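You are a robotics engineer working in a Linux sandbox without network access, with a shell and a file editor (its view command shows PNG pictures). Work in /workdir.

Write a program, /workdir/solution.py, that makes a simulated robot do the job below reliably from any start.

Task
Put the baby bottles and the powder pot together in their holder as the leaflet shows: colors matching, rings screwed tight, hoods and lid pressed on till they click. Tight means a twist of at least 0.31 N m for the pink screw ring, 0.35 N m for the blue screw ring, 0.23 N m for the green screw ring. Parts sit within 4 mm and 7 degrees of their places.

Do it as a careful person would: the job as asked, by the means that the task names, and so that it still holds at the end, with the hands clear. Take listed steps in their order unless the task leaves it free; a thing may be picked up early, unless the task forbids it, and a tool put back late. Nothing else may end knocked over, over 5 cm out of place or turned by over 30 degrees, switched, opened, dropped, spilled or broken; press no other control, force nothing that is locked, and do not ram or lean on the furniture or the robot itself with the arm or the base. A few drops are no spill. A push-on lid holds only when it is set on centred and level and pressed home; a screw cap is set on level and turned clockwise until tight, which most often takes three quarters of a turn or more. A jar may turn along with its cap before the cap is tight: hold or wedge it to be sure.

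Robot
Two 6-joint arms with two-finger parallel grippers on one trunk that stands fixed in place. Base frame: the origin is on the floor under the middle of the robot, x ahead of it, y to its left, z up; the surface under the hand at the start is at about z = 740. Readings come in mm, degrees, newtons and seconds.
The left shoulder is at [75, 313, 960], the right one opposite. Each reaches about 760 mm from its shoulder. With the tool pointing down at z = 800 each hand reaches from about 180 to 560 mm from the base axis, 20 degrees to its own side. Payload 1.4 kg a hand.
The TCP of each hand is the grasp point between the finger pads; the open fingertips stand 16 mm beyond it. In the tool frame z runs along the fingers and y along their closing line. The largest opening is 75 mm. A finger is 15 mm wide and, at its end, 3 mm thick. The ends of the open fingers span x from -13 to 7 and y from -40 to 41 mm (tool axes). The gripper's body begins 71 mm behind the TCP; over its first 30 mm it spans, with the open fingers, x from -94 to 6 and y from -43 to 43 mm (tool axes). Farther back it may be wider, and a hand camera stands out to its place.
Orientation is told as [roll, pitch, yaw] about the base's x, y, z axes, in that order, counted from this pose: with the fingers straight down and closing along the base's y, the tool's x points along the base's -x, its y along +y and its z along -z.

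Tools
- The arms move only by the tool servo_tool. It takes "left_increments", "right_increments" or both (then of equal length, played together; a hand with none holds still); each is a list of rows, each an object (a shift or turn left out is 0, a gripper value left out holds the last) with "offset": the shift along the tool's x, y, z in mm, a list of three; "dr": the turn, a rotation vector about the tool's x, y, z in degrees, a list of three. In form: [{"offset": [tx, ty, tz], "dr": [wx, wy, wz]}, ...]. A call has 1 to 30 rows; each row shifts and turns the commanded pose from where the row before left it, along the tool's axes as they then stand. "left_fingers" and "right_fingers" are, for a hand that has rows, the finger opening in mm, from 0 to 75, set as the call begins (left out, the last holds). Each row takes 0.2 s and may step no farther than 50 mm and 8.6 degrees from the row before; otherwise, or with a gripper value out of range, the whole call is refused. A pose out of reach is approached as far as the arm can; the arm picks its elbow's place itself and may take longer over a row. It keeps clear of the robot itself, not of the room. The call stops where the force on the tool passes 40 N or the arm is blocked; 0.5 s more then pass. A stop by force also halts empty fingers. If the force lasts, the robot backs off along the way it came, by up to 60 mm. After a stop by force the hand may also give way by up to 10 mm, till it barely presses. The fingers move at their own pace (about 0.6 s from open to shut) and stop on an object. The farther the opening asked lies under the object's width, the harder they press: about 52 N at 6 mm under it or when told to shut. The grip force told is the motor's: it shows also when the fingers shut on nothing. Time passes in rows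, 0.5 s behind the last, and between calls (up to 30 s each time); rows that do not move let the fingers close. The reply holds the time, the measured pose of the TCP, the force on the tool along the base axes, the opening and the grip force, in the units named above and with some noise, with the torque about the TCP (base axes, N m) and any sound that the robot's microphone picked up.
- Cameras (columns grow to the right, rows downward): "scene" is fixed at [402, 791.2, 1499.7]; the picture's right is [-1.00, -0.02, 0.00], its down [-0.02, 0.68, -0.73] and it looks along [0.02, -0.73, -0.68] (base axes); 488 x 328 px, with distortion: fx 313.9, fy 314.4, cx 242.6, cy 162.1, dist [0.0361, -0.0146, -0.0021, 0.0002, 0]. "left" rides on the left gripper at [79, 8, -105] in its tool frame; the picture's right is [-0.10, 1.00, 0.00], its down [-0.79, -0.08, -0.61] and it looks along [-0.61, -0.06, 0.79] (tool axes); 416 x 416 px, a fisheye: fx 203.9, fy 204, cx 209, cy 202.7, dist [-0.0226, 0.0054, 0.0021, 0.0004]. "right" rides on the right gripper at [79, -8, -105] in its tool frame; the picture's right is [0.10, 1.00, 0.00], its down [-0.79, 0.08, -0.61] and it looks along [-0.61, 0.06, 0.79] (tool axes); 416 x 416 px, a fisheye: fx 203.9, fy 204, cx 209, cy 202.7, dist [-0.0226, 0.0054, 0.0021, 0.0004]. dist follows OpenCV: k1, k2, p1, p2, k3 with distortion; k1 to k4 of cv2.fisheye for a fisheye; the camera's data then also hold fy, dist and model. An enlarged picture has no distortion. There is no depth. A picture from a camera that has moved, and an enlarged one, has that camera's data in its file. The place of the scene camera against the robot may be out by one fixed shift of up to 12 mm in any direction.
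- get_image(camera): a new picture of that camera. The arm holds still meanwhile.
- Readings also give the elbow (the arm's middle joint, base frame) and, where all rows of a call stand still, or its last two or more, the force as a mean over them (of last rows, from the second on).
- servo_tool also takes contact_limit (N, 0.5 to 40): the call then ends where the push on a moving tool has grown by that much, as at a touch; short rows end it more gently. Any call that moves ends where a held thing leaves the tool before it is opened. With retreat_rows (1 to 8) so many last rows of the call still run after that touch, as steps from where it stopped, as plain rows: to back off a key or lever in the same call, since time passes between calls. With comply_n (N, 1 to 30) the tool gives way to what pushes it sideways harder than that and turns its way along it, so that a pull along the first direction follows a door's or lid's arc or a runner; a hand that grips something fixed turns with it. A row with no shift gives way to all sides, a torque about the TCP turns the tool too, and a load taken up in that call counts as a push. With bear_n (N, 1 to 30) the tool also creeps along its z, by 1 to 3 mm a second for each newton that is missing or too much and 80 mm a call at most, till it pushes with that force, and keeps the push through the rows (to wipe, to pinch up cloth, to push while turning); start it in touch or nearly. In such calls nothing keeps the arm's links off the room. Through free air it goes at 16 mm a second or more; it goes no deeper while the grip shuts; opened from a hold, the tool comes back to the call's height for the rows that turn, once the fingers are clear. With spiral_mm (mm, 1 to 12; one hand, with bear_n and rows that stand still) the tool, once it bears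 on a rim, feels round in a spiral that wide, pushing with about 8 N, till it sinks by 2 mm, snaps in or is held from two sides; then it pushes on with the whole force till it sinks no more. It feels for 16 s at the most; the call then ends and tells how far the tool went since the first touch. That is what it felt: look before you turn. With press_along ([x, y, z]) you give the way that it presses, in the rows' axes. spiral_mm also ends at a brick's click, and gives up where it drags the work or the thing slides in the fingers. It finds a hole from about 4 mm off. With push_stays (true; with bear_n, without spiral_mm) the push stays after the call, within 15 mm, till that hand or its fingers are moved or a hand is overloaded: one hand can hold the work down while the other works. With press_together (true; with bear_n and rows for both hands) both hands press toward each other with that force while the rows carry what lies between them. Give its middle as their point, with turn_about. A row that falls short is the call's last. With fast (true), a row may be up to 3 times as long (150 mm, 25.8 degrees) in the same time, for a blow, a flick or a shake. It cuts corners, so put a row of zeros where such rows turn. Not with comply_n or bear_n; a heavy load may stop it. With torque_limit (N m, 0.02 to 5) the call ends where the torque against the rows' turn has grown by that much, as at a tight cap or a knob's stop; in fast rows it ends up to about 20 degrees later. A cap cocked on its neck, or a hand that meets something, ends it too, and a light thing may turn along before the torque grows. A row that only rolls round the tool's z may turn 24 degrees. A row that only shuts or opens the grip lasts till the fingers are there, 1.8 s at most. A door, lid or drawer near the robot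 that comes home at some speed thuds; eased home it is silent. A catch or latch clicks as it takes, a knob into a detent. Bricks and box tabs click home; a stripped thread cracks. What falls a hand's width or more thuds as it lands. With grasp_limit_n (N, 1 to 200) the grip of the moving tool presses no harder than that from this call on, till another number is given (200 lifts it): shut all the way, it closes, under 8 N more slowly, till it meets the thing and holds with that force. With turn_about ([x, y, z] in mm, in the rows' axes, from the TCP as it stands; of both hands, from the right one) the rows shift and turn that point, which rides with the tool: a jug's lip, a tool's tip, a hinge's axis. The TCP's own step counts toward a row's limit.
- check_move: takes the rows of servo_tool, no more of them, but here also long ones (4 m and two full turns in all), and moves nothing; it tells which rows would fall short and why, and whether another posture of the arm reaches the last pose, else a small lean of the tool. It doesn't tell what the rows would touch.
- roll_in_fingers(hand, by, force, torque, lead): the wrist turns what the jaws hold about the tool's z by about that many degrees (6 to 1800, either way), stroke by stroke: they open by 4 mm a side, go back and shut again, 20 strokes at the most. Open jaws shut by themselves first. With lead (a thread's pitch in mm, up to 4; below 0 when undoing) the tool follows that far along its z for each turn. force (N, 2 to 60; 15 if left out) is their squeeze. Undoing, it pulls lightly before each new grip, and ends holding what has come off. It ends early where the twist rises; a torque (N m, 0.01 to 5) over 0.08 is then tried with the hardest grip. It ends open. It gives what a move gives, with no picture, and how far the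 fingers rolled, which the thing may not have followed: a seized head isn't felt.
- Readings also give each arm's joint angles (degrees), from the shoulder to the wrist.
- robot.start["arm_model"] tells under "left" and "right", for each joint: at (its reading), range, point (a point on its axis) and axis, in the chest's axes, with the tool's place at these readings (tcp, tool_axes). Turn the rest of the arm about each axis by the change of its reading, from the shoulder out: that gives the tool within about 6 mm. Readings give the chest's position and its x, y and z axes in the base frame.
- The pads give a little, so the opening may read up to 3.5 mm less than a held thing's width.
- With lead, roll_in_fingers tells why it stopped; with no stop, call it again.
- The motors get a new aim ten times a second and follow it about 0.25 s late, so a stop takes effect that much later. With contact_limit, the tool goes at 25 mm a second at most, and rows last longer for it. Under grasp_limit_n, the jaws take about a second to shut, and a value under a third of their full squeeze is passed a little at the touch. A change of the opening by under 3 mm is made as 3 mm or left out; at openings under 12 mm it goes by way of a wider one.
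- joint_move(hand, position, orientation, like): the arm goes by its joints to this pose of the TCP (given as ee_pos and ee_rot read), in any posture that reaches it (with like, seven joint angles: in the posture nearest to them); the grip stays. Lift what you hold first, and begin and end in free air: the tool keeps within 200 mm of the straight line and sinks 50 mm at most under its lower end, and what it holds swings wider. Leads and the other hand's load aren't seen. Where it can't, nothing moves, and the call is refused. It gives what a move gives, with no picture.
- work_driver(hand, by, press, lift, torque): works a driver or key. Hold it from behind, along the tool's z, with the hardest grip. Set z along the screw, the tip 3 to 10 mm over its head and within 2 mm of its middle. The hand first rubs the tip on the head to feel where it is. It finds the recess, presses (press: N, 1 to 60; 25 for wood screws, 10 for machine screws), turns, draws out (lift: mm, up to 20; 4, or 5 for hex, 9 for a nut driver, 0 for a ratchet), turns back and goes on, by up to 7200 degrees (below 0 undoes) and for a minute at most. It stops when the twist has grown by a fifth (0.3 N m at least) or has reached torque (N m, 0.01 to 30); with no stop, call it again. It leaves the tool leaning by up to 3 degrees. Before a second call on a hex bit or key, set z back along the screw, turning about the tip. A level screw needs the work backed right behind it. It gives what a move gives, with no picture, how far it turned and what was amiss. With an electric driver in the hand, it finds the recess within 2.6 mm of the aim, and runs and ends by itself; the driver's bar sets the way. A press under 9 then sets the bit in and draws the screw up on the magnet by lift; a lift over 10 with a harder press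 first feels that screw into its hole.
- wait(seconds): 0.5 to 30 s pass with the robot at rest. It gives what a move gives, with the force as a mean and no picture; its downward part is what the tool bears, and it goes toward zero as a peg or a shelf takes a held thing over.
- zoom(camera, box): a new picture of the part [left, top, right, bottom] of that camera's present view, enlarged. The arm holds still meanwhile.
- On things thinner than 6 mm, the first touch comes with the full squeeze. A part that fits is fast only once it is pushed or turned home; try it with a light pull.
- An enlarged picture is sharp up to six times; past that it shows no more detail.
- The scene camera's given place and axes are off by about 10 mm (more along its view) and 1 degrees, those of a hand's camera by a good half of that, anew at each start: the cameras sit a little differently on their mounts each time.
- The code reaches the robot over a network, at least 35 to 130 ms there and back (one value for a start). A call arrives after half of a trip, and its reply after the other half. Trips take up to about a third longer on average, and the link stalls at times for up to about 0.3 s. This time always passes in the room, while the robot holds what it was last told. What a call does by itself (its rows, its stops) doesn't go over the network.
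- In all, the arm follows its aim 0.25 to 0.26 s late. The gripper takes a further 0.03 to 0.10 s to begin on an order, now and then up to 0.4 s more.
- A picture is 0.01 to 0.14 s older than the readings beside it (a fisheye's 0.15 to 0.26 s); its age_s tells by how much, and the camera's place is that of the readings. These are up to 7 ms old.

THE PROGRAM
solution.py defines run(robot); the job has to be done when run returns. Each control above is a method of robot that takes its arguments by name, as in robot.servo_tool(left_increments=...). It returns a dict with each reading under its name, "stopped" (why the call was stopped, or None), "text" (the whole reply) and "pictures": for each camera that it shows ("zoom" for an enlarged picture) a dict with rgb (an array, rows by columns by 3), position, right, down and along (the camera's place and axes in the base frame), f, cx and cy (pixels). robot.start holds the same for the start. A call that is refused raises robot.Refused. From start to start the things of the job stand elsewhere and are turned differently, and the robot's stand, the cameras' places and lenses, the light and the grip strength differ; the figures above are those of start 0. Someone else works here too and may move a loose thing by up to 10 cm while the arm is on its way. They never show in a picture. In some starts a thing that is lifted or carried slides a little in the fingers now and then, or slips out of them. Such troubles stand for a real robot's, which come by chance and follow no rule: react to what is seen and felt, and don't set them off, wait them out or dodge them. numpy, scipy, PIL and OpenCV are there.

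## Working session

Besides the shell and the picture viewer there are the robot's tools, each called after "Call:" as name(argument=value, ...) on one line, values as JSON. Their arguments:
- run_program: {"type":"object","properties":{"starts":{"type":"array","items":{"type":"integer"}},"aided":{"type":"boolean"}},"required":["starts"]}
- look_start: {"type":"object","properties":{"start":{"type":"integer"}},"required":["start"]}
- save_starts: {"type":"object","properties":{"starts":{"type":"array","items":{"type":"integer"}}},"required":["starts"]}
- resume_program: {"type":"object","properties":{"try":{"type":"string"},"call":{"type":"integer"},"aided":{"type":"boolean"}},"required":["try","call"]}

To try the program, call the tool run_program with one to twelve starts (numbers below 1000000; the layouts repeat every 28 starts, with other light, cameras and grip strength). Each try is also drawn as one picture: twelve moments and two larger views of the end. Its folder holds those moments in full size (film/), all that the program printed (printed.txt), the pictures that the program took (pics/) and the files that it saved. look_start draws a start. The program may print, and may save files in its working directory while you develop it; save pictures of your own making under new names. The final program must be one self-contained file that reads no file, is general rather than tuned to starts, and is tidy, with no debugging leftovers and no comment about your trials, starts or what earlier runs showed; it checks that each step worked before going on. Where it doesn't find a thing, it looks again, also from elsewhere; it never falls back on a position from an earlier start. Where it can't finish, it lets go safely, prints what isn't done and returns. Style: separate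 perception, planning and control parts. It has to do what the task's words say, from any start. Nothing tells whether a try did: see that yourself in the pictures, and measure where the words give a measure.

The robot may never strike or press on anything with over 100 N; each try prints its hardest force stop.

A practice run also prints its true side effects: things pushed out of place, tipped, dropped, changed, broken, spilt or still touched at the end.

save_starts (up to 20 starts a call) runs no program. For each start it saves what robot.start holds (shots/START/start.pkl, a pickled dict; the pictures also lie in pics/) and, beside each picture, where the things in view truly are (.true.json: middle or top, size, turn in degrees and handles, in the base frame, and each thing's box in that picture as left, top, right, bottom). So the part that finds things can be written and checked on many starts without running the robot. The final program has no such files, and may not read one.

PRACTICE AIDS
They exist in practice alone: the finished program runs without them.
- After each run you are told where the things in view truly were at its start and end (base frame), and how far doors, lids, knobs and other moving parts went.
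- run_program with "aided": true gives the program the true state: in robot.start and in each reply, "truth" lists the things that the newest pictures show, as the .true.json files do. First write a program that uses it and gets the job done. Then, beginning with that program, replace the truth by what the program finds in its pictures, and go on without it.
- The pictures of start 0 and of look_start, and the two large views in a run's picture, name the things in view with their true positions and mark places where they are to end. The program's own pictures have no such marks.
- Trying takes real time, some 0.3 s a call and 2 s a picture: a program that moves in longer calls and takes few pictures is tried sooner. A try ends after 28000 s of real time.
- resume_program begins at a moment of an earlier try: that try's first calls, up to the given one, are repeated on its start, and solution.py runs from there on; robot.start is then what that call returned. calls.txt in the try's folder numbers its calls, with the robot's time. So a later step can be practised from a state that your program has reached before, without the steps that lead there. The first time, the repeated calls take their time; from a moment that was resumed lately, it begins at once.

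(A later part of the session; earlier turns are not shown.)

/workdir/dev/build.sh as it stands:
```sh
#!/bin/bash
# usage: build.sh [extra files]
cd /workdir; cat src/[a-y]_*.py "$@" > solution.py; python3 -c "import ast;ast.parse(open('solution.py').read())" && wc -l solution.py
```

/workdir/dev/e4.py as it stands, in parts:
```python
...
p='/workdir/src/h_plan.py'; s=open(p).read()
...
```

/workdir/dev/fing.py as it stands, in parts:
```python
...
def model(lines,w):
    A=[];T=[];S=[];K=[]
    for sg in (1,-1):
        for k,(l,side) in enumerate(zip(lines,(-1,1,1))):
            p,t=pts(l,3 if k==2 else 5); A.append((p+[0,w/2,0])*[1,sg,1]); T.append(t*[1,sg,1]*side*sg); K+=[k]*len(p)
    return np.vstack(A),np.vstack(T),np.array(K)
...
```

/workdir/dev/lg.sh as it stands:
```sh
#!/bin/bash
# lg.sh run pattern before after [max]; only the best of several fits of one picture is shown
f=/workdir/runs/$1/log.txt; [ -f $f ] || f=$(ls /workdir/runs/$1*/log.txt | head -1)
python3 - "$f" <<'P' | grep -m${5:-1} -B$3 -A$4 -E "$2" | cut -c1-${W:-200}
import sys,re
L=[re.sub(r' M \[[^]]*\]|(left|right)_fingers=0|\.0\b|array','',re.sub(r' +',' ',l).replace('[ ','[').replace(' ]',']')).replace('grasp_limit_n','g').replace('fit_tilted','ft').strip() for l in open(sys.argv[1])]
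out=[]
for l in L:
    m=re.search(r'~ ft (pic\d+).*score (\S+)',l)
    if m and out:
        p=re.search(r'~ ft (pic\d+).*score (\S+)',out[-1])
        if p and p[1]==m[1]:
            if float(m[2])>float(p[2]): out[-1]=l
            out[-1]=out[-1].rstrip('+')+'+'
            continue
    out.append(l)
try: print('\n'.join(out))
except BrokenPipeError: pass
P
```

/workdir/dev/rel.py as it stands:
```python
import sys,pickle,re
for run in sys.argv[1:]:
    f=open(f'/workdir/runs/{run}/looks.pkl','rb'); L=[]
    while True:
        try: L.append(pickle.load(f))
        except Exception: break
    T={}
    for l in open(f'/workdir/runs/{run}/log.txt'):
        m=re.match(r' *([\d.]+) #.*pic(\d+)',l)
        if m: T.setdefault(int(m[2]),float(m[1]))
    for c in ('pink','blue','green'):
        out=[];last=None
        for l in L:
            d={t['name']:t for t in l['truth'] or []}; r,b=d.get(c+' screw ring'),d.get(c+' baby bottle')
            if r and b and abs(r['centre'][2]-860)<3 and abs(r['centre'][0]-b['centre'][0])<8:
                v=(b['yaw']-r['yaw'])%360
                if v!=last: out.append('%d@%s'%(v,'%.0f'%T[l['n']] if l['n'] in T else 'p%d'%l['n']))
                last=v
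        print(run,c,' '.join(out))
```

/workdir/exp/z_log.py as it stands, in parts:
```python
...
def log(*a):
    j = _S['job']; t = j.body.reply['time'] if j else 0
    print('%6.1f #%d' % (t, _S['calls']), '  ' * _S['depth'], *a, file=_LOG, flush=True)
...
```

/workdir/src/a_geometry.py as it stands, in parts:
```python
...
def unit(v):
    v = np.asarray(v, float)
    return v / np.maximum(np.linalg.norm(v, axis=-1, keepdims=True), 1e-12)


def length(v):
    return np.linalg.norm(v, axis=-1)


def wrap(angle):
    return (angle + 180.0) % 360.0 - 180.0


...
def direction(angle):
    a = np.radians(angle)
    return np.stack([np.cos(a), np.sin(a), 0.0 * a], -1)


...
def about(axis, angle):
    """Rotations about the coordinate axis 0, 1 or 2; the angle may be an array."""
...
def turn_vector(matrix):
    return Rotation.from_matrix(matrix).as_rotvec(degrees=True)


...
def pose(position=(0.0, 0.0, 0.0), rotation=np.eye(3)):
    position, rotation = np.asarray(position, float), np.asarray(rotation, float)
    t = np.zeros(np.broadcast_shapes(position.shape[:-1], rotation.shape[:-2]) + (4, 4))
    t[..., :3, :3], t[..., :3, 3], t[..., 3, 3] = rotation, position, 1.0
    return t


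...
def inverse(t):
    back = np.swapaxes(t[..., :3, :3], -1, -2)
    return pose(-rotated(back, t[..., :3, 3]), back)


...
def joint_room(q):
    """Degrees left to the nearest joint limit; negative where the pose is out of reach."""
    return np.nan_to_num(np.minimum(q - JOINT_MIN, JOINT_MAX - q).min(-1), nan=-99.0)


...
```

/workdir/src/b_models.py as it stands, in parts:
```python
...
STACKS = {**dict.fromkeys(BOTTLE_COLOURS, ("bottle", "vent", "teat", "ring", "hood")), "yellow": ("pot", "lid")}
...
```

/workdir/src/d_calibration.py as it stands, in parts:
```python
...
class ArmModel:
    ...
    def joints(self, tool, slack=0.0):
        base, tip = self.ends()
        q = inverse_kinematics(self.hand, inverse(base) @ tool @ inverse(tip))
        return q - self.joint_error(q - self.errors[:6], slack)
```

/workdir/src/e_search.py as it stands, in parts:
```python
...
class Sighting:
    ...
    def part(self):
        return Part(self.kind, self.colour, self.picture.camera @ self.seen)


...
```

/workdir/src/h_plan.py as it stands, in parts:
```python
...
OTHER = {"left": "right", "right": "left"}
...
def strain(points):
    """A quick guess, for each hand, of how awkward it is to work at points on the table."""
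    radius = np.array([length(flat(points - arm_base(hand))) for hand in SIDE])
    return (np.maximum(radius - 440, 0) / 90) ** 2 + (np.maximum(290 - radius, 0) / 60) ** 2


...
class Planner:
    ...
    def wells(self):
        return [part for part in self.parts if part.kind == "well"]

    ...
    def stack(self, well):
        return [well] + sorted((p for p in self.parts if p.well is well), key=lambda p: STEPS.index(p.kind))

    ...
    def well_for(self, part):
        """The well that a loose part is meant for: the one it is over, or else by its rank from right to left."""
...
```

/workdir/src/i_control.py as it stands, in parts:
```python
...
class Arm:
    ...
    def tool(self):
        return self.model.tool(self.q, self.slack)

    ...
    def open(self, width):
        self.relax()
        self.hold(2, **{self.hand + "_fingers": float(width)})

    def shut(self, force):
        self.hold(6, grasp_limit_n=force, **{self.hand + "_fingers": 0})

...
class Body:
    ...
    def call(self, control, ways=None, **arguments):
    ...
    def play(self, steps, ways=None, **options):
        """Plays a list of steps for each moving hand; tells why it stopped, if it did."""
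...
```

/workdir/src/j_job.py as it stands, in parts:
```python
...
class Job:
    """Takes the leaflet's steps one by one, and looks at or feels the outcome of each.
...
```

View /workdir/runs/044_start1/film.png

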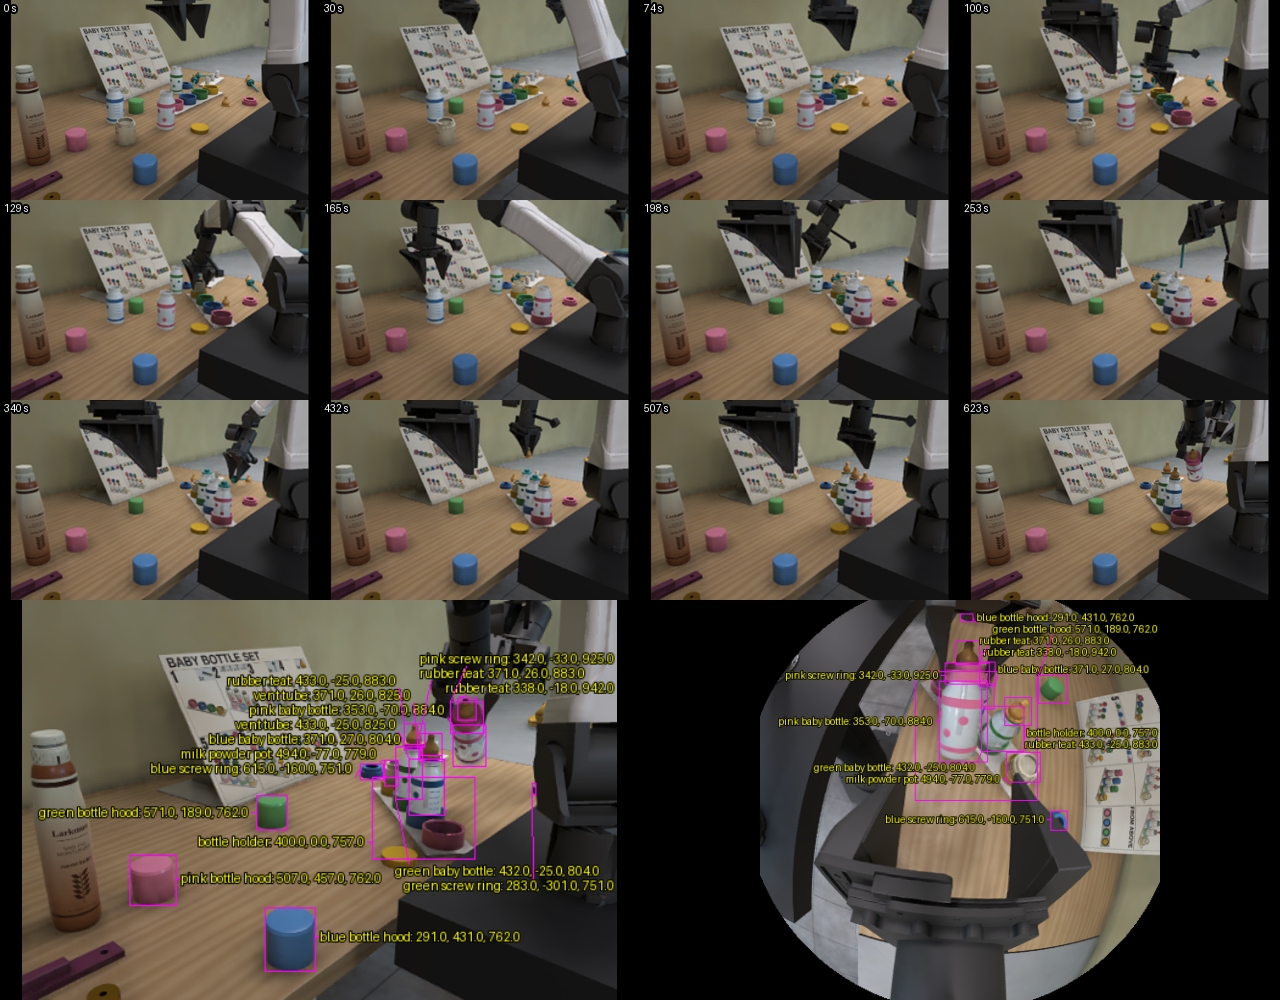

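Call:
run_program(starts=[1,2,20,4], aided=true)

```text
start 1: the program ran to its end; ended at 504 s after 330 calls; force stops 0; side effects: bb teat2 is still touched; picture: runs/045_start1/film.png
truly, at the start (base frame, mm): bottle holder middle [484.0, -30.0, 757.0], turned -90.0 degrees; pink baby bottle middle [417.0, 215.0, 796.0], turned 59.0 degrees; vent tube middle [631.0, -349.0, 756.0], turned 135.0 degrees; rubber teat middle [376.0, -79.0, 758.0], turned 10.0 degrees; blue baby bottle middle [558.0, 289.0, 796.0], turned -125.0 degrees; vent tube middle [385.0, -349.0, 752.0], turned 47.0 degrees; rubber teat middle [453.0, -449.0, 758.0], turned 89.0 degrees; green baby bottle middle [601.0, -70.0, 796.0], turned -53.0 degrees; vent tube middle [604.0, -208.0, 752.0], turned 24.0 degrees; rubber teat middle [652.0, -276.0, 758.0], turned -88.0 degrees; milk powder pot middle [438.0, 354.0, 770.0], turned 147.0 degrees; pink screw ring middle [317.0, -151.0, 751.0], turned 71.0 degrees; pink bottle hood middle [507.0, 457.0, 762.0], turned 156.0 degrees; blue screw ring middle [615.0, -160.0, 751.0], turned -176.0 degrees; blue bottle hood middle [291.0, 431.0, 762.0], turned -160.0 degrees; green screw ring middle [283.0, -301.0, 751.0], turned -179.0 degrees
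truly, at the end (base frame, mm): bottle holder middle [400.0, 0.0, 757.0], turned -40.0 degrees; pink baby bottle middle [310.0, 77.0, 804.0], turned 60.0 degrees; vent tube middle [370.0, 26.0, 825.0], turned 139.0 degrees; rubber teat middle [311.0, 77.0, 883.0], turned 16.0 degrees; blue baby bottle middle [370.0, 26.0, 804.0], turned -125.0 degrees; vent tube middle [431.0, -26.0, 825.0], turned 100.0 degrees; rubber teat middle [430.0, -26.0, 883.0], turned 93.0 degrees; green baby bottle middle [431.0, -26.0, 804.0], turned -32.0 degrees; vent tube middle [311.0, 77.0, 825.0], turned 108.0 degrees; rubber teat middle [385.0, 35.0, 933.0], turned -64.0 degrees; milk powder pot middle [493.0, -77.0, 779.0], turned 107.0 degrees; pink screw ring middle [317.0, -151.0, 751.0], turned 71.0 degrees; pink bottle hood middle [507.0, 457.0, 762.0], turned 156.0 degrees; blue screw ring middle [615.0, -160.0, 751.0], turned -176.0 degrees; blue bottle hood middle [291.0, 431.0, 762.0], turned -160.0 degrees; green screw ring middle [283.0, -301.0, 751.0], turned -179.0 degrees
green bottle: the hand does not get to it
amber teat: it does not go into its place
  r = _umath_linalg.det(a, signature=signature)
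urn_vector(steps[:, :3, :3])))
                                                            ~~~~~~~~~~~^^^^^^^^^^^^^^^^^^
  File "solution.py", line 87, in turn_vector
    return Rotation.from_matrix(matrix).as_rotvec(degrees=True)
           ~~~~~~~~~~~~~~~~~~~~^^^^^^^^
  File "scipy/spatial/transform/_rotation.pyx", line 1159, in scipy.spatial.transform._rotation.Rotation.from_matrix
    u, s, vh = gufunc(a, signature=signature)
               ~~~~~~^^^^^^^^^^^^^^^^^^^^^^^^
    raise LinAlgError("SVD did not converge")
numpy.linalg.LinAlgError: SVD did not converge

Not done: green hood, yellow lid, pink hood, pink ring, green ring, blue ring, blue hood, amber teat
time 504 calls 330 cpu 109

start 2: the program ran to its end; ended at 1210 s after 677 calls; force stops 0; side effects: bb lid is still touched; picture: runs/045_start2/film.png
truly, at the start (base frame, mm): bottle holder middle [460.0, 12.0, 757.0], turned -89.0 degrees; pink baby bottle middle [360.0, 172.0, 796.0], turned 95.0 degrees; vent tube middle [591.0, -400.0, 752.0], turned 7.0 degrees; rubber teat middle [557.0, -181.0, 758.0], turned -104.0 degrees; blue baby bottle middle [352.0, -50.0, 796.0], turned 70.0 degrees; vent tube middle [459.0, -330.0, 752.0], turned -79.0 degrees; rubber teat middle [334.0, -320.0, 758.0], turned -177.0 degrees; green baby bottle middle [553.0, 429.0, 796.0], turned -143.0 degrees; vent tube middle [385.0, -177.0, 752.0], turned 57.0 degrees; rubber teat middle [294.0, -132.0, 758.0], turned -20.0 degrees; milk powder pot middle [477.0, 237.0, 770.0], turned -9.0 degrees; pink screw ring middle [581.0, -41.0, 751.0], turned -2.0 degrees; pink bottle hood middle [331.0, 439.0, 762.0], turned -29.0 degrees; blue screw ring middle [328.0, -237.0, 751.0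], turned -63.0 degrees; blue bottle hood middle [322.0, 247.0, 762.0], turned 16.0 degrees; green screw ring middle [453.0, -429.0, 751.0], turned -172.0 degrees
truly, at the end (base frame, mm): bottle holder middle [380.0, -28.0, 757.0], turned -50.0 degrees; pink baby bottle middle [302.0, 64.0, 804.0], turned -151.0 degrees; rubber teat middle [353.0, 1.0, 883.0], turned -61.0 degrees; blue baby bottle middle [354.0, 1.0, 804.0], turned 120.0 degrees; rubber teat middle [405.0, -58.0, 883.0], turned -137.0 degrees; green baby bottle middle [406.0, -58.0, 804.0], turned -104.0 degrees; rubber teat middle [302.0, 64.0, 883.0], turned 99.0 degrees; milk powder pot middle [459.0, -120.0, 779.0], turned -39.0 degrees; pink screw ring middle [302.0, 64.0, 860.0], turned -104.0 degrees; blue screw ring middle [354.0, 1.0, 860.0], turned 112.0 degrees; blue bottle hood middle [322.0, 247.0, 762.0], turned 16.0 degrees; green screw ring middle [406.0, -58.0, 860.0], turned -1.0 degrees; green bottle hood middle [336.0, -416.0, 762.0], turned 37.0 degrees; pot lid middle [482.0, -77.0, 884.0], turned 162.0 degrees; leaflet middle [758.0, 19.0, 873.0], turned -86.0 degrees; drying stand middle [539.0, -330.0, 762.0], turned -90.0 degrees
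teal vent: its place can't be reached
teal vent: it is not where it was seen before
teal vent: the hand does not get to it
  r = _umath_linalg.det(a, signature=signature)
urn_vector(steps[:, :3, :3])))
                                                            ~~~~~~~~~~~^^^^^^^^^^^^^^^^^^
  File "solution.py", line 87, in turn_vector
    return Rotation.from_matrix(matrix).as_rotvec(degrees=True)
           ~~~~~~~~~~~~~~~~~~~~^^^^^^^^
  File "scipy/spatial/transform/_rotation.pyx", line 1159, in scipy.spatial.transform._rotation.Rotation.from_matrix
    u, s, vh = gufunc(a, signature=signature)
               ~~~~~~^^^^^^^^^^^^^^^^^^^^^^^^
    raise LinAlgError("SVD did not converge")
numpy.linalg.LinAlgError: SVD did not converge

Not done: yellow lid, green hood, pink hood, blue hood
time 1209 calls 677 cpu 205

start 20: the program ran to its end; ended at 1201 s after 692 calls; force stops 0; side effects: none; picture: runs/045_start20/film.png
truly, at the start (base frame, mm): bottle holder middle [393.0, -203.0, 757.0], turned -89.0 degrees; pink baby bottle middle [376.0, 174.0, 796.0], turned -142.0 degrees; vent tube middle [565.0, -282.0, 752.0], turned -114.0 degrees; rubber teat middle [244.0, -109.0, 758.0], turned 109.0 degrees; blue baby bottle middle [345.0, 16.0, 796.0], turned -98.0 degrees; vent tube middle [441.0, -524.0, 756.0], turned -123.0 degrees; rubber teat middle [389.0, -434.0, 758.0], turned 12.0 degrees; green baby bottle middle [290.0, 112.0, 796.0], turned -101.0 degrees; vent tube middle [564.0, -497.0, 752.0], turned -172.0 degrees; rubber teat middle [321.0, -574.0, 758.0], turned -122.0 degrees; milk powder pot middle [515.0, -174.0, 770.0], turned 19.0 degrees; pink screw ring middle [595.0, -593.0, 751.0], turned 151.0 degrees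; pink bottle hood middle [523.0, 172.0, 762.0], turned -131.0 degrees; blue screw ring middle [308.0, -444.0, 751.0], turned 37.0 degrees; blue bottle hood middle [266.0, 12.0, 762.0], turned -115.0 degrees; green screw ring middle [272.0, -333.0, 751.0], turned 86.0 degrees
truly, at the end (base frame, mm): bottle holder middle [393.0, -203.0, 757.0], turned -89.0 degrees; pink baby bottle middle [390.0, -83.0, 804.0], turned 1.0 degrees; rubber teat middle [389.0, -82.0, 883.0], turned -109.0 degrees; blue baby bottle middle [392.0, -162.0, 804.0], turned -58.0 degrees; green baby bottle middle [394.0, -244.0, 804.0], turned 5.0 degrees; rubber teat middle [395.0, -245.0, 883.0], turned -33.0 degrees; milk powder pot middle [396.0, -322.0, 778.0], turned 19.0 degrees; pink screw ring middle [390.0, -83.0, 860.0], turned 63.0 degrees; pink bottle hood middle [523.0, 171.0, 762.0], turned 64.0 degrees; blue screw ring middle [392.0, -162.0, 860.0], turned -119.0 degrees; blue bottle hood middle [392.0, -162.0, 885.0], turned -121.0 degrees; green screw ring middle [394.0, -244.0, 860.0], turned -48.0 degrees; green bottle hood middle [394.0, -244.0, 885.0], turned 7.0 degrees; pot lid middle [396.0, -322.0, 807.0], turned 14.0 degrees; cocoa spray button middle [469.0, 400.0, 952.0], slid to -0.0 (shut 0.0, open 4.0); cocoa spray collar middle [469.0, 400.0, 937.0], turned to 0.0 degrees (shut 0.0, open 35.0)
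truly, parts that move: cocoa spray collar turns from 0 (shut) to 35 (open) degrees: 0 at the start, 0 to 0 on the way, 0 at the end; cocoa spray button slides from 0 (shut) to 4 (open) mm: -0 at the start, -0 to -0 on the way, -0 at the end
pink hood: its place can't be reached
pink hood: its place can't be reached
pink hood: its place can't be reached
pink hood: its place can't be reached
pink hood: its place can't be reached
Not done: pink hood
time 1200 calls 692 cpu 140

start 4: the program ran to its end; ended at 1874 s after 1034 calls; force stops 0; side effects: none; picture: runs/045_start4/film.png
truly, at the start (base frame, mm): bottle holder middle [477.0, -186.0, 757.0], turned -91.0 degrees; pink baby bottle middle [608.0, 154.0, 796.0], turned -29.0 degrees; vent tube middle [564.0, -143.0, 752.0], turned 174.0 degrees; rubber teat middle [379.0, -110.0, 758.0], turned -137.0 degrees; blue baby bottle middle [638.0, -23.0, 796.0], turned -93.0 degrees; vent tube middle [394.0, -298.0, 752.0], turned -165.0 degrees; rubber teat middle [370.0, -428.0, 758.0], turned 66.0 degrees; green baby bottle middle [610.0, -211.0, 796.0], turned -175.0 degrees; vent tube middle [642.0, -580.0, 752.0], turned -95.0 degrees; rubber teat middle [370.0, -345.0, 758.0], turned -73.0 degrees; milk powder pot middle [333.0, -9.0, 770.0], turned 114.0 degrees; pink screw ring middle [623.0, -392.0, 751.0], turned -37.0 degrees; pink bottle hood middle [477.0, 99.0, 762.0], turned 62.0 degrees; blue screw ring middle [366.0, -532.0, 751.0], turned -170.0 degrees; blue bottle hood middle [540.0, 236.0, 762.0], turned 172.0 degrees; green screw ring middle [305.0, -274.0, 751.0], turned 86.0 degrees
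truly, at the end (base frame, mm): bottle holder middle [478.0, -186.0, 757.0], turned -91.0 degrees; pink baby bottle middle [481.0, -65.0, 804.0], turned -17.0 degrees; blue baby bottle middle [479.0, -147.0, 804.0], turned -46.0 degrees; green baby bottle middle [478.0, -226.0, 804.0], turned -91.0 degrees; rubber teat middle [479.0, -147.0, 883.0], turned -40.0 degrees; milk powder pot middle [474.0, -306.0, 778.0], turned 113.0 degrees; pink screw ring middle [481.0, -65.0, 860.0], turned 117.0 degrees; pink bottle hood middle [481.0, -65.0, 885.0], turned -14.0 degrees; blue screw ring middle [479.0, -147.0, 860.0], turned 6.0 degrees; blue bottle hood middle [479.0, -147.0, 885.0], turned 176.0 degrees; green screw ring middle [478.0, -226.0, 860.0], turned -62.0 degrees; green bottle hood middle [478.0, -226.0, 885.0], turned 141.0 degrees; pot lid middle [474.0, -306.0, 807.0], turned -169.0 degrees; thumb nut middle [359.0, 450.0, 748.0], turned 180.0 degrees; thumb nut middle [359.0, 520.0, 748.0], turned 180.0 degrees; cocoa spray button middle [519.0, 400.0, 952.0], slid to -0.0 (shut 0.0, open 4.0)
truly, parts that move: cocoa spray button slides from 0 (shut) to 4 (open) mm: -0 at the start, -0 to -0 on the way, -0 at the end; cocoa spray collar turns from 0 (shut) to 35 (open) degrees: 0 at the start, 0 to 0 on the way, 0 at the end
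pink hood: its place can't be reached
pink hood: it does not sit right
pink hood: the pink feeder is not where it was seen before
pink feeder: it slipped out of the fingers
pink feeder: it does not sit right
pink feeder: it is not where it was seen before
All parts are in their places, tight and clicked.
time 1874 calls 1034 cpu 266
```

```bash
cd /workdir && grep -h "TRUE" runs/045_*/log.txt | cut -c1-150; python3 dev/rel.py 045_start2 045_start20 045_start4; W=190 dev/lg.sh 045_start20 " tighten" 0 48 2>/dev/null
```

```text
 813.7 #462    TRUE before ring [384.0, 29.0, 985.0] tilt 44/44 yaw 6.0/-83.0 rel 271.0
 815.9 #464    TRUE after ring [381.0, 30.0, 985.0] tilt 44/44 yaw 2.0/-90.0 rel 268.0
 982.5 #551    TRUE before ring [330.0, 40.0, 979.0] tilt 43/43 yaw 102.0/112.0 rel 10.0
 985.3 #553    TRUE after ring [332.0, 44.0, 978.0] tilt 43/43 yaw 90.0/100.0 rel 10.0
1158.8 #643    TRUE before ring [335.0, -41.0, 980.0] tilt 44/44 yaw -73.0/-130.0 rel 303.0
1160.2 #645    TRUE after ring [340.0, -41.0, 981.0] tilt 43/43 yaw -76.0/-131.0 rel 305.0
 575.1 #329    TRUE before ring [339.0, 36.0, 926.0] tilt 44/44 yaw -92.0/-38.0 rel 54.0
 576.5 #331    TRUE after ring [337.0, 35.0, 925.0] tilt 44/44 yaw -92.0/-38.0 rel 54.0
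 752.1 #420    TRUE before ring [339.0, 35.0, 924.0] tilt 43/43 yaw -19.0/24.0 rel 43.0
 753.4 #422    TRUE after ring [338.0, 35.0, 924.0] tilt 43/43 yaw -19.0/24.0 rel 43.0
 932.0 #511    TRUE before ring [338.0, -45.0, 928.0] tilt 44/44 yaw 77.0/7.0 rel 290.0
 933.4 #513    TRUE after ring [337.0, -44.0, 927.0] tilt 44/44 yaw 76.0/7.0 rel 291.0
 599.6 #331    TRUE before ring [340.0, -45.0, 921.0] tilt 43/43 yaw 23.0/-24.0 rel 313.0
 602.1 #333    TRUE after ring [338.0, -44.0, 920.0] tilt 43/43 yaw 17.0/-28.0 rel 315.0
 774.6 #420    TRUE before ring [343.0, -44.0, 924.0] tilt 43/43 yaw -53.0/-79.0 rel 334.0
 776.1 #422    TRUE after ring [342.0, -44.0, 924.0] tilt 43/43 yaw -53.0/-79.0 rel 334.0
 959.3 #513    TRUE before ring [345.0, -43.0, 929.0] tilt 44/44 yaw 105.0/-37.0 rel 218.0
 961.0 #515    TRUE after ring [341.0, -42.0, 927.0] tilt 44/44 yaw 103.0/-37.0 rel 220.0
1733.7 #945    TRUE before ring [344.0, -45.0, 926.0] tilt 43/43 yaw 130.0/-15.0 rel 215.0
1735.9 #947    TRUE after ring [340.0, -43.0, 924.0] tilt 43/43 yaw 129.0/-16.0 rel 215.0
045_start2 pink 313@p178
045_start2 blue 8@p161
045_start2 green 258@p144 257@838
045_start20 pink 298@p134
045_start20 blue 62@p100 61@p117
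045_start20 green 53@p117
045_start4 pink 228@p134 225@p167 226@1708
045_start4 blue 309@p100 308@628 309@1219 308@1501
045_start4 green 331@p117 330@p134 331@1219
548.1 #312 tighten blue feeder@[388.4 -166.1 856.]/0
548.1 #312 take R Carry(right blue feeder@[388.4 -166.1 856.]/0 lean 0 -> seat [388. -166. 856.] lean 0 cost 0)
552.3 #316 ~ judge pic101 Sight 0.71 blue feeder@[389.1 -165.6 858.]/0 d[0.6 1.2 2.] [blue screw ring [393, -163, 860] yaw -135 tilt 0 z[849, 871]]
554.8 #317 centre [-0.7 1.6 1.5] -> [-0.7 1.6 1.5] 0
556.7 #318 . r 6 g=59  T[389.8 -167.3 864.2] yaw 19 lean 0 F [0.09, -0.18, 1.14] w 50.2
558.5 #319 take -> True
558.5 #319 look_at_held R
558.5 #320 ~ ft pic102 blue feeder@[390.9 -166.6 922.2]/0 d[1.4 0.7 -0.4] score 0.76 [blue screw ring [394, -164, 924] yaw -135 tilt 0 z[913, 935]]
558.5 #320 look_at_held -> None inside [-1.1 0.6 114.6] axis [-0. -0. -100.]
564.1 #321 look_at_held R
564.1 #322 ~ ft pic103 blue feeder@[338.8 36.5 926.]/44 d[-0.1 -0.2 0.1] score 0.66 [blue screw ring [337, 35, 926] yaw -92 tilt 44 z[894, 957]]
564.1 #322 look_at_held -> None inside [-1. 0.5 114.3] axis [-0. -0. -100.]
568.2 #324 steady L T[365.9 81.5 885.5] yaw 54 lean -45
570 #326 ~ ft pic104 blue feeder@[338.3 37.4 923.5]/43 d[-0.2 1. -2.2] score 0.76 [blue screw ring [337, 35, 925] yaw -92 tilt 44 z[893, 957]]
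572.5 #327 centre [0.2 -0.9 -0.5] -> [0.2 -0.9 -0.5] 0
575.1 #328 . l 6 g=45  T[366.3 77.4 877.4] yaw 55 lean -45 F [-0.88, 0.68, 0.22] w 50.9
575.1 #329 TRUE before ring [339, 36, 926] tilt 44/44 yaw -92/-38 rel 54
575.1 #329 twist R
576.5 #330 . r 28 torque_limit=0.65 T[334.6 31.7 927.7] yaw 54 lean 44 F [0.9, -0.1, -0.4] w 50.2 stopped in row 4 (right hand): the torque grew by the amount asked; th
576.5 #330 twist -> True
576.5 #331 TRUE after ring [337, 35, 925] tilt 44/44 yaw -92/-38 rel 54
580.3 #333 seat R blue well@[388.6 -166.7 768.]/0
580.3 #333 sight_seat R blue well@[388.6 -166.7 768.]/0
589.1 #337 look_at_held R
589.1 #338 ~ ft pic106 blue feeder@[437. -139.4 916.8]/1 d[0.1 0. -0.3] score 0.76 [blue screw ring [440, -137, 917] yaw -119 tilt 1 z[906, 928]]
589.1 #338 look_at_held -> None inside [-1.3 0.7 114.6] axis [-0. -0. -100.]
589.1 #339 ~ fit_parts pic107 ['well'] Fit q1.00 s1.00 d[0.6 0.9 0.9]
589.1 #339 sight_seat -> (T[388. -166.8 863.4] yaw 34 lean 0, [389.2 -165.8 748.9])
589.1 #339 lower_on R T[388. -166.8 863.4] yaw 34 lean 0 [389.2 -165.8 748.9]
598.9 #345 centre [1.2 -2.4 -29.1] -> [-0.5 -1.1 -29.3] 4
601.1 #346 . r 7 contact_limit=16 T[387.6 -165.3 865.6] yaw 35 lean 0 F [0.3, 1.3, 0.4] w 50.2
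602.8 #347 . r 6 bear_n=5 T[387.9 -165.5 863.8] yaw 35 lean 0 F [1, 0.54, 3.83] w 50.2
602.8 #347 lower_on -> True
602.8 #347 lowered [0.1 1.1 0.3]
606.3 #350 inspect R blue feeder@[388.6 -166.7 856.]/0 [389.2 -165.8 748.9]
606.3 #351 ~ ft pic108 blue feeder@[387.9 -164.4 858.7]/0 d[-1.3 1.4 1.8] score 0.73 [blue screw ring [392, -163, 860] yaw -120 tilt 0 z[849, 871]]
606.3 #351 === step, cpu 120
606.3 #351 take R Carry(right green ring@[268.9 -336.8 755.]/0 lean 0 -> seat [390. -247. 864.] lean 0 cost 0.1)
611.5 #355 ~ judge pic110 Sight 0.82 green ring@[270.8 -336.6 756.3]/0 d[1.9 0.2 1.3] [green screw ring [272, -333, 751] yaw 86 tilt 0 z[740, 761]]
613.9 #356 centre [0.7 -0.2 0.] -> [0.7 -0.2 0.] 0
616.3 #357 . r 6 g=45  T[269.5 -336.3 757.8] yaw -50 lean 0 F [0.29, -0.4, 2.16] w 51.2
617.9 #358 take -> True
617.9 #358 seat R green well@[391.8 -247.3 768.]/0
617.9 #358 sight_seat R green well@[391.8 -247.3 768.]/0
620.1 #360 look_at_held R
620.1 #361 ~ ft pic112 green ring@[391.8 -299.1 938.2]/0 d[0.4 -0.1 -1.1] score 0.97 [green screw ring [395, -297, 932] yaw 86 tilt 0 z[921, 943]]
620.1 #361 look_at_held -> None inside [-1.6 0.2 17.6] axis [1. 0. -100.]
620.1 #362 ~ fit_parts pic113 ['bottle', 'vent', 'teat'] Fit q0.72 s1.00 d[1.2 -0.5 1.1]
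620.1 #362 ~ overlap teat 0.90
```

```bash
cd /workdir && grep -h -B3 "torque_limit" runs/045_*/log.txt | grep -v "TRUE\|twist\|^--" | sed 's/  */ /g' | cut -c1-200; grep -n -i "torque" runs/045_start20/calls.txt | cut -c1-600 | head -3; ls runs/045_start20; sed -n 328,333p runs/045_start20/calls.txt | cut -c1-300
```

```text
 813.7 #461 . l 6 grasp_limit_n=45 left_fingers=0 T[401.3 84.6 936. ] yaw 75 lean -45 F [-1.52, 0.58, 0.62] M [-0.04, -0.03, 0.0] w 51.3 
 815.9 #463 . r 28 torque_limit=0.53 T[382.8 31.3 989.9] yaw 6 lean 29 F [-1.0, -0.4, -0.4] M [0.13, -0.03, 0.12] w 51.5 stopped in row 6 (right hand): the torque grew by the amount asked; th 
 982.5 #550 . r 6 grasp_limit_n=45 right_fingers=0 T[363.9 0.7 935.2] yaw -55 lean -46 F [0.45, 0.15, 0.02] M [0.01, -0.05, 0.01] w 51.5 
 985.3 #552 . l 28 torque_limit=0.65 T[335. 49.8 980.9] yaw -83 lean 45 F [0.7, 0.0, -1.5] M [-0.12, 0.06, 0.06] w 51.3 stopped in row 7 (left hand): the torque grew by the amount asked; the 
1158.8 #642 . r 6 grasp_limit_n=45 right_fingers=0 T[354. -88.4 930. ] yaw -75 lean -45 F [0.8, -0.39, 0.41] M [0.1, 0.08, -0.03] w 51.5 
1160.2 #644 . l 28 torque_limit=0.61 T[343. -33.3 986. ] yaw 45 lean -26 F [1.3, -0.7, -0.1] M [-0.1, 0.03, 0.07] w 50.4 stopped in row 4 (left hand): the torque grew by the amount asked; the 
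 575.1 #328 . l 6 grasp_limit_n=45 left_fingers=0 T[366.3 77.4 877.4] yaw 55 lean -45 F [-0.88, 0.68, 0.22] M [-0.01, 0.01, 0.0] w 50.9 
 576.5 #330 . r 28 torque_limit=0.65 T[334.6 31.7 927.7] yaw 54 lean 44 F [0.9, -0.1, -0.4] M [-0.02, -0.13, 0.1] w 50.2 stopped in row 4 (right hand): the torque grew by the amount asked; th 
 752.1 #419 . l 6 grasp_limit_n=45 left_fingers=0 T[350.3 84.2 876.6] yaw 75 lean -45 F [-0.49, 0.41, 0.56] M [-0.06, -0.01, 0.03] w 50.6 
 753.4 #421 . r 28 torque_limit=0.53 T[335.1 29.9 929.8] yaw 60 lean 43 F [-0.2, 0.0, 0.2] M [0.06, -0.05, 0.14] w 50.9 stopped in row 4 (right hand): the torque grew by the amount asked; th 
 932.0 #510 . l 6 grasp_limit_n=45 left_fingers=0 T[351.3 3.8 880.1] yaw 75 lean -45 F [-0.29, 0.34, 0.68] M [-0.06, -0.06, 0.02] w 51.5 
 933.4 #512 . r 28 torque_limit=0.61 T[336.3 -48.9 931.6] yaw 143 lean 23 F [0.0, 0.9, -0.8] M [0.08, 0.0, 0.03] w 50.9 stopped in row 4 (right hand): the torque grew by the amount asked; th 
 599.6 #330 . l 6 grasp_limit_n=45 left_fingers=0 T[366.1 -2.1 872.6] yaw 55 lean -45 F [0.3, 0.63, 0.56] M [-0.07, 0.04, 0.02] w 51.4 
 602.1 #332 . r 28 torque_limit=0.65 T[327.9 -47.4 925.1] yaw 6 lean 39 F [-0.4, 0.5, -0.4] M [0.02, -0.09, 0.09] w 51.1 stopped in row 5 (right hand): the torque grew by the amount asked; th 
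 774.6 #419 . l 6 grasp_limit_n=45 left_fingers=0 T[368.6 -2.1 876.9] yaw 55 lean -45 F [-0.32, 0.19, 0.28] M [-0.04, 0.01, 0.07] w 51.4 
 776.1 #421 . r 28 torque_limit=0.53 T[332. -47.3 929.4] yaw 13 lean 40 F [-0.4, 0.1, -0.6] M [-0.01, -0.1, 0.08] w 50.9 stopped in row 4 (right hand): the torque grew by the amount asked; th 
 959.3 #512 . l 6 grasp_limit_n=45 left_fingers=0 T[371.2 -0.5 882.1] yaw 55 lean -45 F [-1.06, 0.43, 0.7] M [0.04, 0.0, 0.08] w 51.4 
 961.0 #514 . r 28 torque_limit=0.61 T[330.4 -45.6 930.9] yaw 20 lean 51 F [-0.5, 0.4, 0.6] M [0.01, 0.01, 0.12] w 51.4 stopped in row 4 (right hand): the torque grew by the amount asked; th 
1733.7 #944 . l 6 grasp_limit_n=45 left_fingers=0 T[369.8 -2.3 880.8] yaw 55 lean -45 F [0.02, 0.41, 0.92] M [-0.05, 0.02, 0.07] w 51.1 
1735.9 #946 . r 28 torque_limit=0.61 T[330.8 -45.8 928.2] yaw 20 lean 51 F [-0.3, 0.6, 0.7] M [-0.02, -0.11, 0.16] w 51.1 stopped in row 5 (right hand): the torque grew by the amount asked; th 
calls.txt
film
film.png
log.txt
looks.pkl
pics
printed.txt
room.pkl
solution.py
state_109.pkl
state_132.pkl
state_152.pkl
state_172.pkl
state_194.pkl
state_213.pkl
state_232.pkl
state_260.pkl
state_281.pkl
state_312.pkl
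state_351.pkl
state_371.pkl
state_39.pkl
state_402.pkl
state_442.pkl
state_463.pkl
state_494.pkl
state_531.pkl
state_553.pkl
state_575.pkl
state_596.pkl
state_61.pkl
state_614.pkl
state_632.pkl
state_650.pkl
state_668.pkl
state_690.pkl
state_86.pkl
328 575.1 s servo_tool
329 575.2 s get_image
330 576.5 s servo_tool
331 576.6 s get_image
332 577.8 s servo_tool
333 580.3 s servo_tool
```

```bash
cd /workdir && cat > exp/zt.py <<'E'

def spin_of(t, a):
    h = direction(t['yaw']); x = unit(h - Z * (h @ a) / a[2]); ref = unit(np.cross(Z, a) if a[2] < 0.999 else X)
    return np.degrees(np.arctan2(np.cross(ref, x) @ a, ref @ x))
def true_spins(job, colour, a):
    T = job.body.call('get_image', camera='scene').get('truth'); d = {t['name']: t for t in T}
    r, b = d.get(colour + ' screw ring'), d.get(colour + ' baby bottle')
    if not (r and b): return None
    a = unit(np.array(r['centre']) - np.array(b['centre'])) if a is None else a
    return spin_of(r, a), spin_of(b, a), r['centre']
def _twist(self, arm):
    hold = self.hold; c = hold.part.colour; helper = self.arms[OTHER[arm.hand]]
    base = arm.tool @ hold.inside; a = base[:3, 2]; s0 = true_spins(self, c, a); t0 = arm.tool; h0 = helper.tool
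    def show(tag, r):
        M = [np.array(r.get(x.hand + '_mean torque', r[x.hand + '_ft_torque'])) for x in (arm, helper)]
        F = [np.array(r.get(x.hand + '_mean force', r[x.hand + '_ft_force'])) for x in (arm, helper)]
        s = true_spins(self, c, a)
        log('EXP %s tool %.1f helper %.1f | M %.2f %.2f |M| %.2f %.2f F %.1f %.1f | ring %.1f bottle %.1f rel %.1f' % (tag,
            turn_vector(arm.tool[:3, :3] @ t0[:3, :3].T) @ a, turn_vector(helper.tool[:3, :3] @ h0[:3, :3].T) @ a,
            M[0] @ a, M[1] @ a, length(M[0]), length(M[1]), length(F[0]), length(F[1]), wrap(s[0] - s0[0]), wrap(s[1] - s0[1]), wrap(s[1] - s[0] - s0[1] + s0[0])), r.get('heard') or '', r['stopped'] or '')
        return abs(M[0] @ a)
    for k in range(4, 81, 4):
        q = arm.model.joints(base @ pose(rotation=about(2, -float(k))) @ inverse(hold.inside))
        if not joint_room(q) > -1: break
        steps, way = arm.steps([q], 19.0)
        self.body.play({arm.hand: steps + 3 * [pose()]}, {arm.hand: way})
        if show('%d' % k, self.body.reply) > 2.2: break
    arm.open(hold.handling.opening); arm.hold(3); show('open', self.body.reply)
    arm.shut(59)
    raise SystemError('end')
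Job.twist = _twist
_np = Job.next_part
def _next(self):
    if not hasattr(self, 'only'):
        self.only = min(self.planner.wells[:3], key=lambda w: strain(w.foot).min())
        self.planner.stacks = {c: k for c, k in STACKS.items()}
    c = self.only.colour; st = self.planner.stack(self.only)
    if st[-1].kind in ('ring', 'feeder'): return st[-1]
    kind = STACKS[c][len(st) - 1]
    return next(p for p in self.parts if p.loose and p.kind == kind and self.planner.well_for(p).colour == c)
Job.next_part = _next
E
dev/build.sh exp/z_log.py exp/zt.py
```

```text
2747 solution.py
```

Call:
run_program(starts=[20,4], aided=true)

```text
start 20: the program ran to its end; ended at 398 s after 233 calls; force stops 0; side effects: none; picture: runs/046_start20/film.png
truly, at the start (base frame, mm): bottle holder middle [393.0, -203.0, 757.0], turned -89.0 degrees; pink baby bottle middle [376.0, 174.0, 796.0], turned -142.0 degrees; vent tube middle [565.0, -282.0, 752.0], turned -114.0 degrees; rubber teat middle [244.0, -109.0, 758.0], turned 109.0 degrees; blue baby bottle middle [345.0, 16.0, 796.0], turned -98.0 degrees; vent tube middle [441.0, -524.0, 756.0], turned -123.0 degrees; rubber teat middle [389.0, -434.0, 758.0], turned 12.0 degrees; green baby bottle middle [290.0, 112.0, 796.0], turned -101.0 degrees; vent tube middle [564.0, -497.0, 752.0], turned -172.0 degrees; rubber teat middle [321.0, -574.0, 758.0], turned -122.0 degrees; milk powder pot middle [515.0, -174.0, 770.0], turned 19.0 degrees; pink screw ring middle [595.0, -593.0, 751.0], turned 151.0 degrees; pink bottle hood middle [523.0, 172.0, 762.0], turned -131.0 degrees; blue screw ring middle [308.0, -444.0, 751.0], turned 37.0 degrees; blue bottle hood middle [266.0, 12.0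, 762.0], turned -115.0 degrees; green screw ring middle [272.0, -333.0, 751.0], turned 86.0 degrees
truly, at the end (base frame, mm): bottle holder middle [393.0, -203.0, 757.0], turned -89.0 degrees; pink baby bottle middle [371.0, 24.0, 766.0], turned 158.0 degrees; vent tube middle [363.0, 4.0, 766.0], turned 158.0 degrees; rubber teat middle [341.0, -49.0, 766.0], turned 158.0 degrees; blue baby bottle middle [291.0, -59.0, 766.0], turned -10.0 degrees; vent tube middle [441.0, -524.0, 756.0], turned -123.0 degrees; rubber teat middle [389.0, -434.0, 758.0], turned 12.0 degrees; green baby bottle middle [290.0, 112.0, 796.0], turned -101.0 degrees; vent tube middle [564.0, -497.0, 752.0], turned -172.0 degrees; rubber teat middle [321.0, -574.0, 758.0], turned -122.0 degrees; milk powder pot middle [515.0, -174.0, 770.0], turned 19.0 degrees; pink screw ring middle [350.0, -28.0, 766.0], turned -22.0 degrees; pink bottle hood middle [523.0, 172.0, 762.0], turned -131.0 degrees; blue screw ring middle [308.0, -444.0, 751.0], turned 37.0 degrees; blue bottle hood middle [255.0, 16.0, 762.0], turned -122.0 degrees; green screw ring middle [272.0, -333.0, 751.0], turned 86.0 degrees
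Traceback (most recent call last):
  File "solution.py", line 2703, in run
    try: job.assemble()
         ~~~~~~~~~~~~^^
  File "solution.py", line 2561, in assemble
    if not self.step():
           ~~~~~~~~~^^
  File "solution.py", line 2683, in _logged_step
    return _step(self)
  File "solution.py", line 2510, in step
    {"ring": self.screw_down, "feeder": self.tighten}.get(part.kind, self.press_home)(part)
    ~~~~~~~~~~~~~~~~~~~~~~~~~~~~~~~~~~~~~~~~~~~~~~~~~~~~~~~~~~~~~~~~~~~~~~~~~~~~~~~~~^^^^^^
  File "solution.py", line 2603, in g
    try: r = f(self, *a, **k)
             ~^^^^^^^^^^^^^^^
  File "solution.py", line 2438, in tighten
    if self.twist(arm):
       ~~~~~~~~~~^^^^^
  File "solution.py", line 2736, in _twist
    raise SystemError('end')
SystemError: end

Not done: yellow lid, green hood, pink hood, blue ring, green ring, teal vent, cream pot, teal vent, amber teat, blue hood, amber teat, green bottle, blue bottle, pink feeder
time 398 calls 233 cpu 82

start 4: the program ran to its end; ended at 376 s after 215 calls; force stops 0; side effects: none; picture: runs/046_start4/film.png
truly, at the start (base frame, mm): bottle holder middle [477.0, -186.0, 757.0], turned -91.0 degrees; pink baby bottle middle [608.0, 154.0, 796.0], turned -29.0 degrees; vent tube middle [564.0, -143.0, 752.0], turned 174.0 degrees; rubber teat middle [379.0, -110.0, 758.0], turned -137.0 degrees; blue baby bottle middle [638.0, -23.0, 796.0], turned -93.0 degrees; vent tube middle [394.0, -298.0, 752.0], turned -165.0 degrees; rubber teat middle [370.0, -428.0, 758.0], turned 66.0 degrees; green baby bottle middle [610.0, -211.0, 796.0], turned -175.0 degrees; vent tube middle [642.0, -580.0, 752.0], turned -95.0 degrees; rubber teat middle [370.0, -345.0,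 758.0], turned -73.0 degrees; milk powder pot middle [333.0, -9.0, 770.0], turned 114.0 degrees; pink screw ring middle [623.0, -392.0, 751.0], turned -37.0 degrees; pink bottle hood middle [477.0, 99.0, 762.0], turned 62.0 degrees; blue screw ring middle [366.0, -532.0, 751.0], turned -170.0 degrees; blue bottle hood middle [540.0, 236.0, 762.0], turned 172.0 degrees; green screw ring middle [305.0, -274.0, 751.0], turned 86.0 degrees
truly, at the end (base frame, mm): bottle holder middle [477.0, -186.0, 757.0], turned -91.0 degrees; pink baby bottle middle [608.0, 154.0, 796.0], turned -29.0 degrees; vent tube middle [564.0, -143.0, 752.0], turned 174.0 degrees; rubber teat middle [393.0, -174.0, 758.0], turned -143.0 degrees; blue baby bottle middle [368.0, -144.0, 766.0], turned 148.0 degrees; vent tube middle [357.0, -162.0, 765.0], turned -32.0 degrees; rubber teat middle [370.0, -428.0, 758.0], turned 66.0 degrees; green baby bottle middle [610.0, -211.0, 796.0], turned -175.0 degrees; vent tube middle [642.0, -580.0, 752.0], turned -95.0 degrees; rubber teat middle [326.0, -211.0, 765.0], turned 148.0 degrees; milk powder pot middle [333.0, -9.0, 771.0], turned 114.0 degrees; pink screw ring middle [623.0, -392.0, 751.0], turned -37.0 degrees; pink bottle hood middle [477.0, 99.0, 762.0], turned 62.0 degrees; blue screw ring middle [338.0, -191.0, 766.0], turned 148.0 degrees; blue bottle hood middle [540.0, 236.0, 762.0], turned 172.0 degrees; green screw ring middle [305.0, -274.0, 751.0], turned 86.0 degrees
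Traceback (most recent call last):
  File "solution.py", line 2703, in run
    try: job.assemble()
         ~~~~~~~~~~~~^^
  File "solution.py", line 2561, in assemble
    if not self.step():
           ~~~~~~~~~^^
  File "solution.py", line 2683, in _logged_step
    return _step(self)
  File "solution.py", line 2510, in step
    {"ring": self.screw_down, "feeder": self.tighten}.get(part.kind, self.press_home)(part)
    ~~~~~~~~~~~~~~~~~~~~~~~~~~~~~~~~~~~~~~~~~~~~~~~~~~~~~~~~~~~~~~~~~~~~~~~~~~~~~~~~~^^^^^^
  File "solution.py", line 2603, in g
    try: r = f(self, *a, **k)
             ~^^^^^^^^^^^^^^^
  File "solution.py", line 2438, in tighten
    if self.twist(arm):
       ~~~~~~~~~~^^^^^
  File "solution.py", line 2736, in _twist
    raise SystemError('end')
SystemError: end

Not done: yellow lid, pink hood, green hood, green ring, pink ring, blue hood, amber teat, pink bottle, teal vent, amber teat, teal vent, cream pot, green bottle, blue feeder
time 376 calls 215 cpu 69
```

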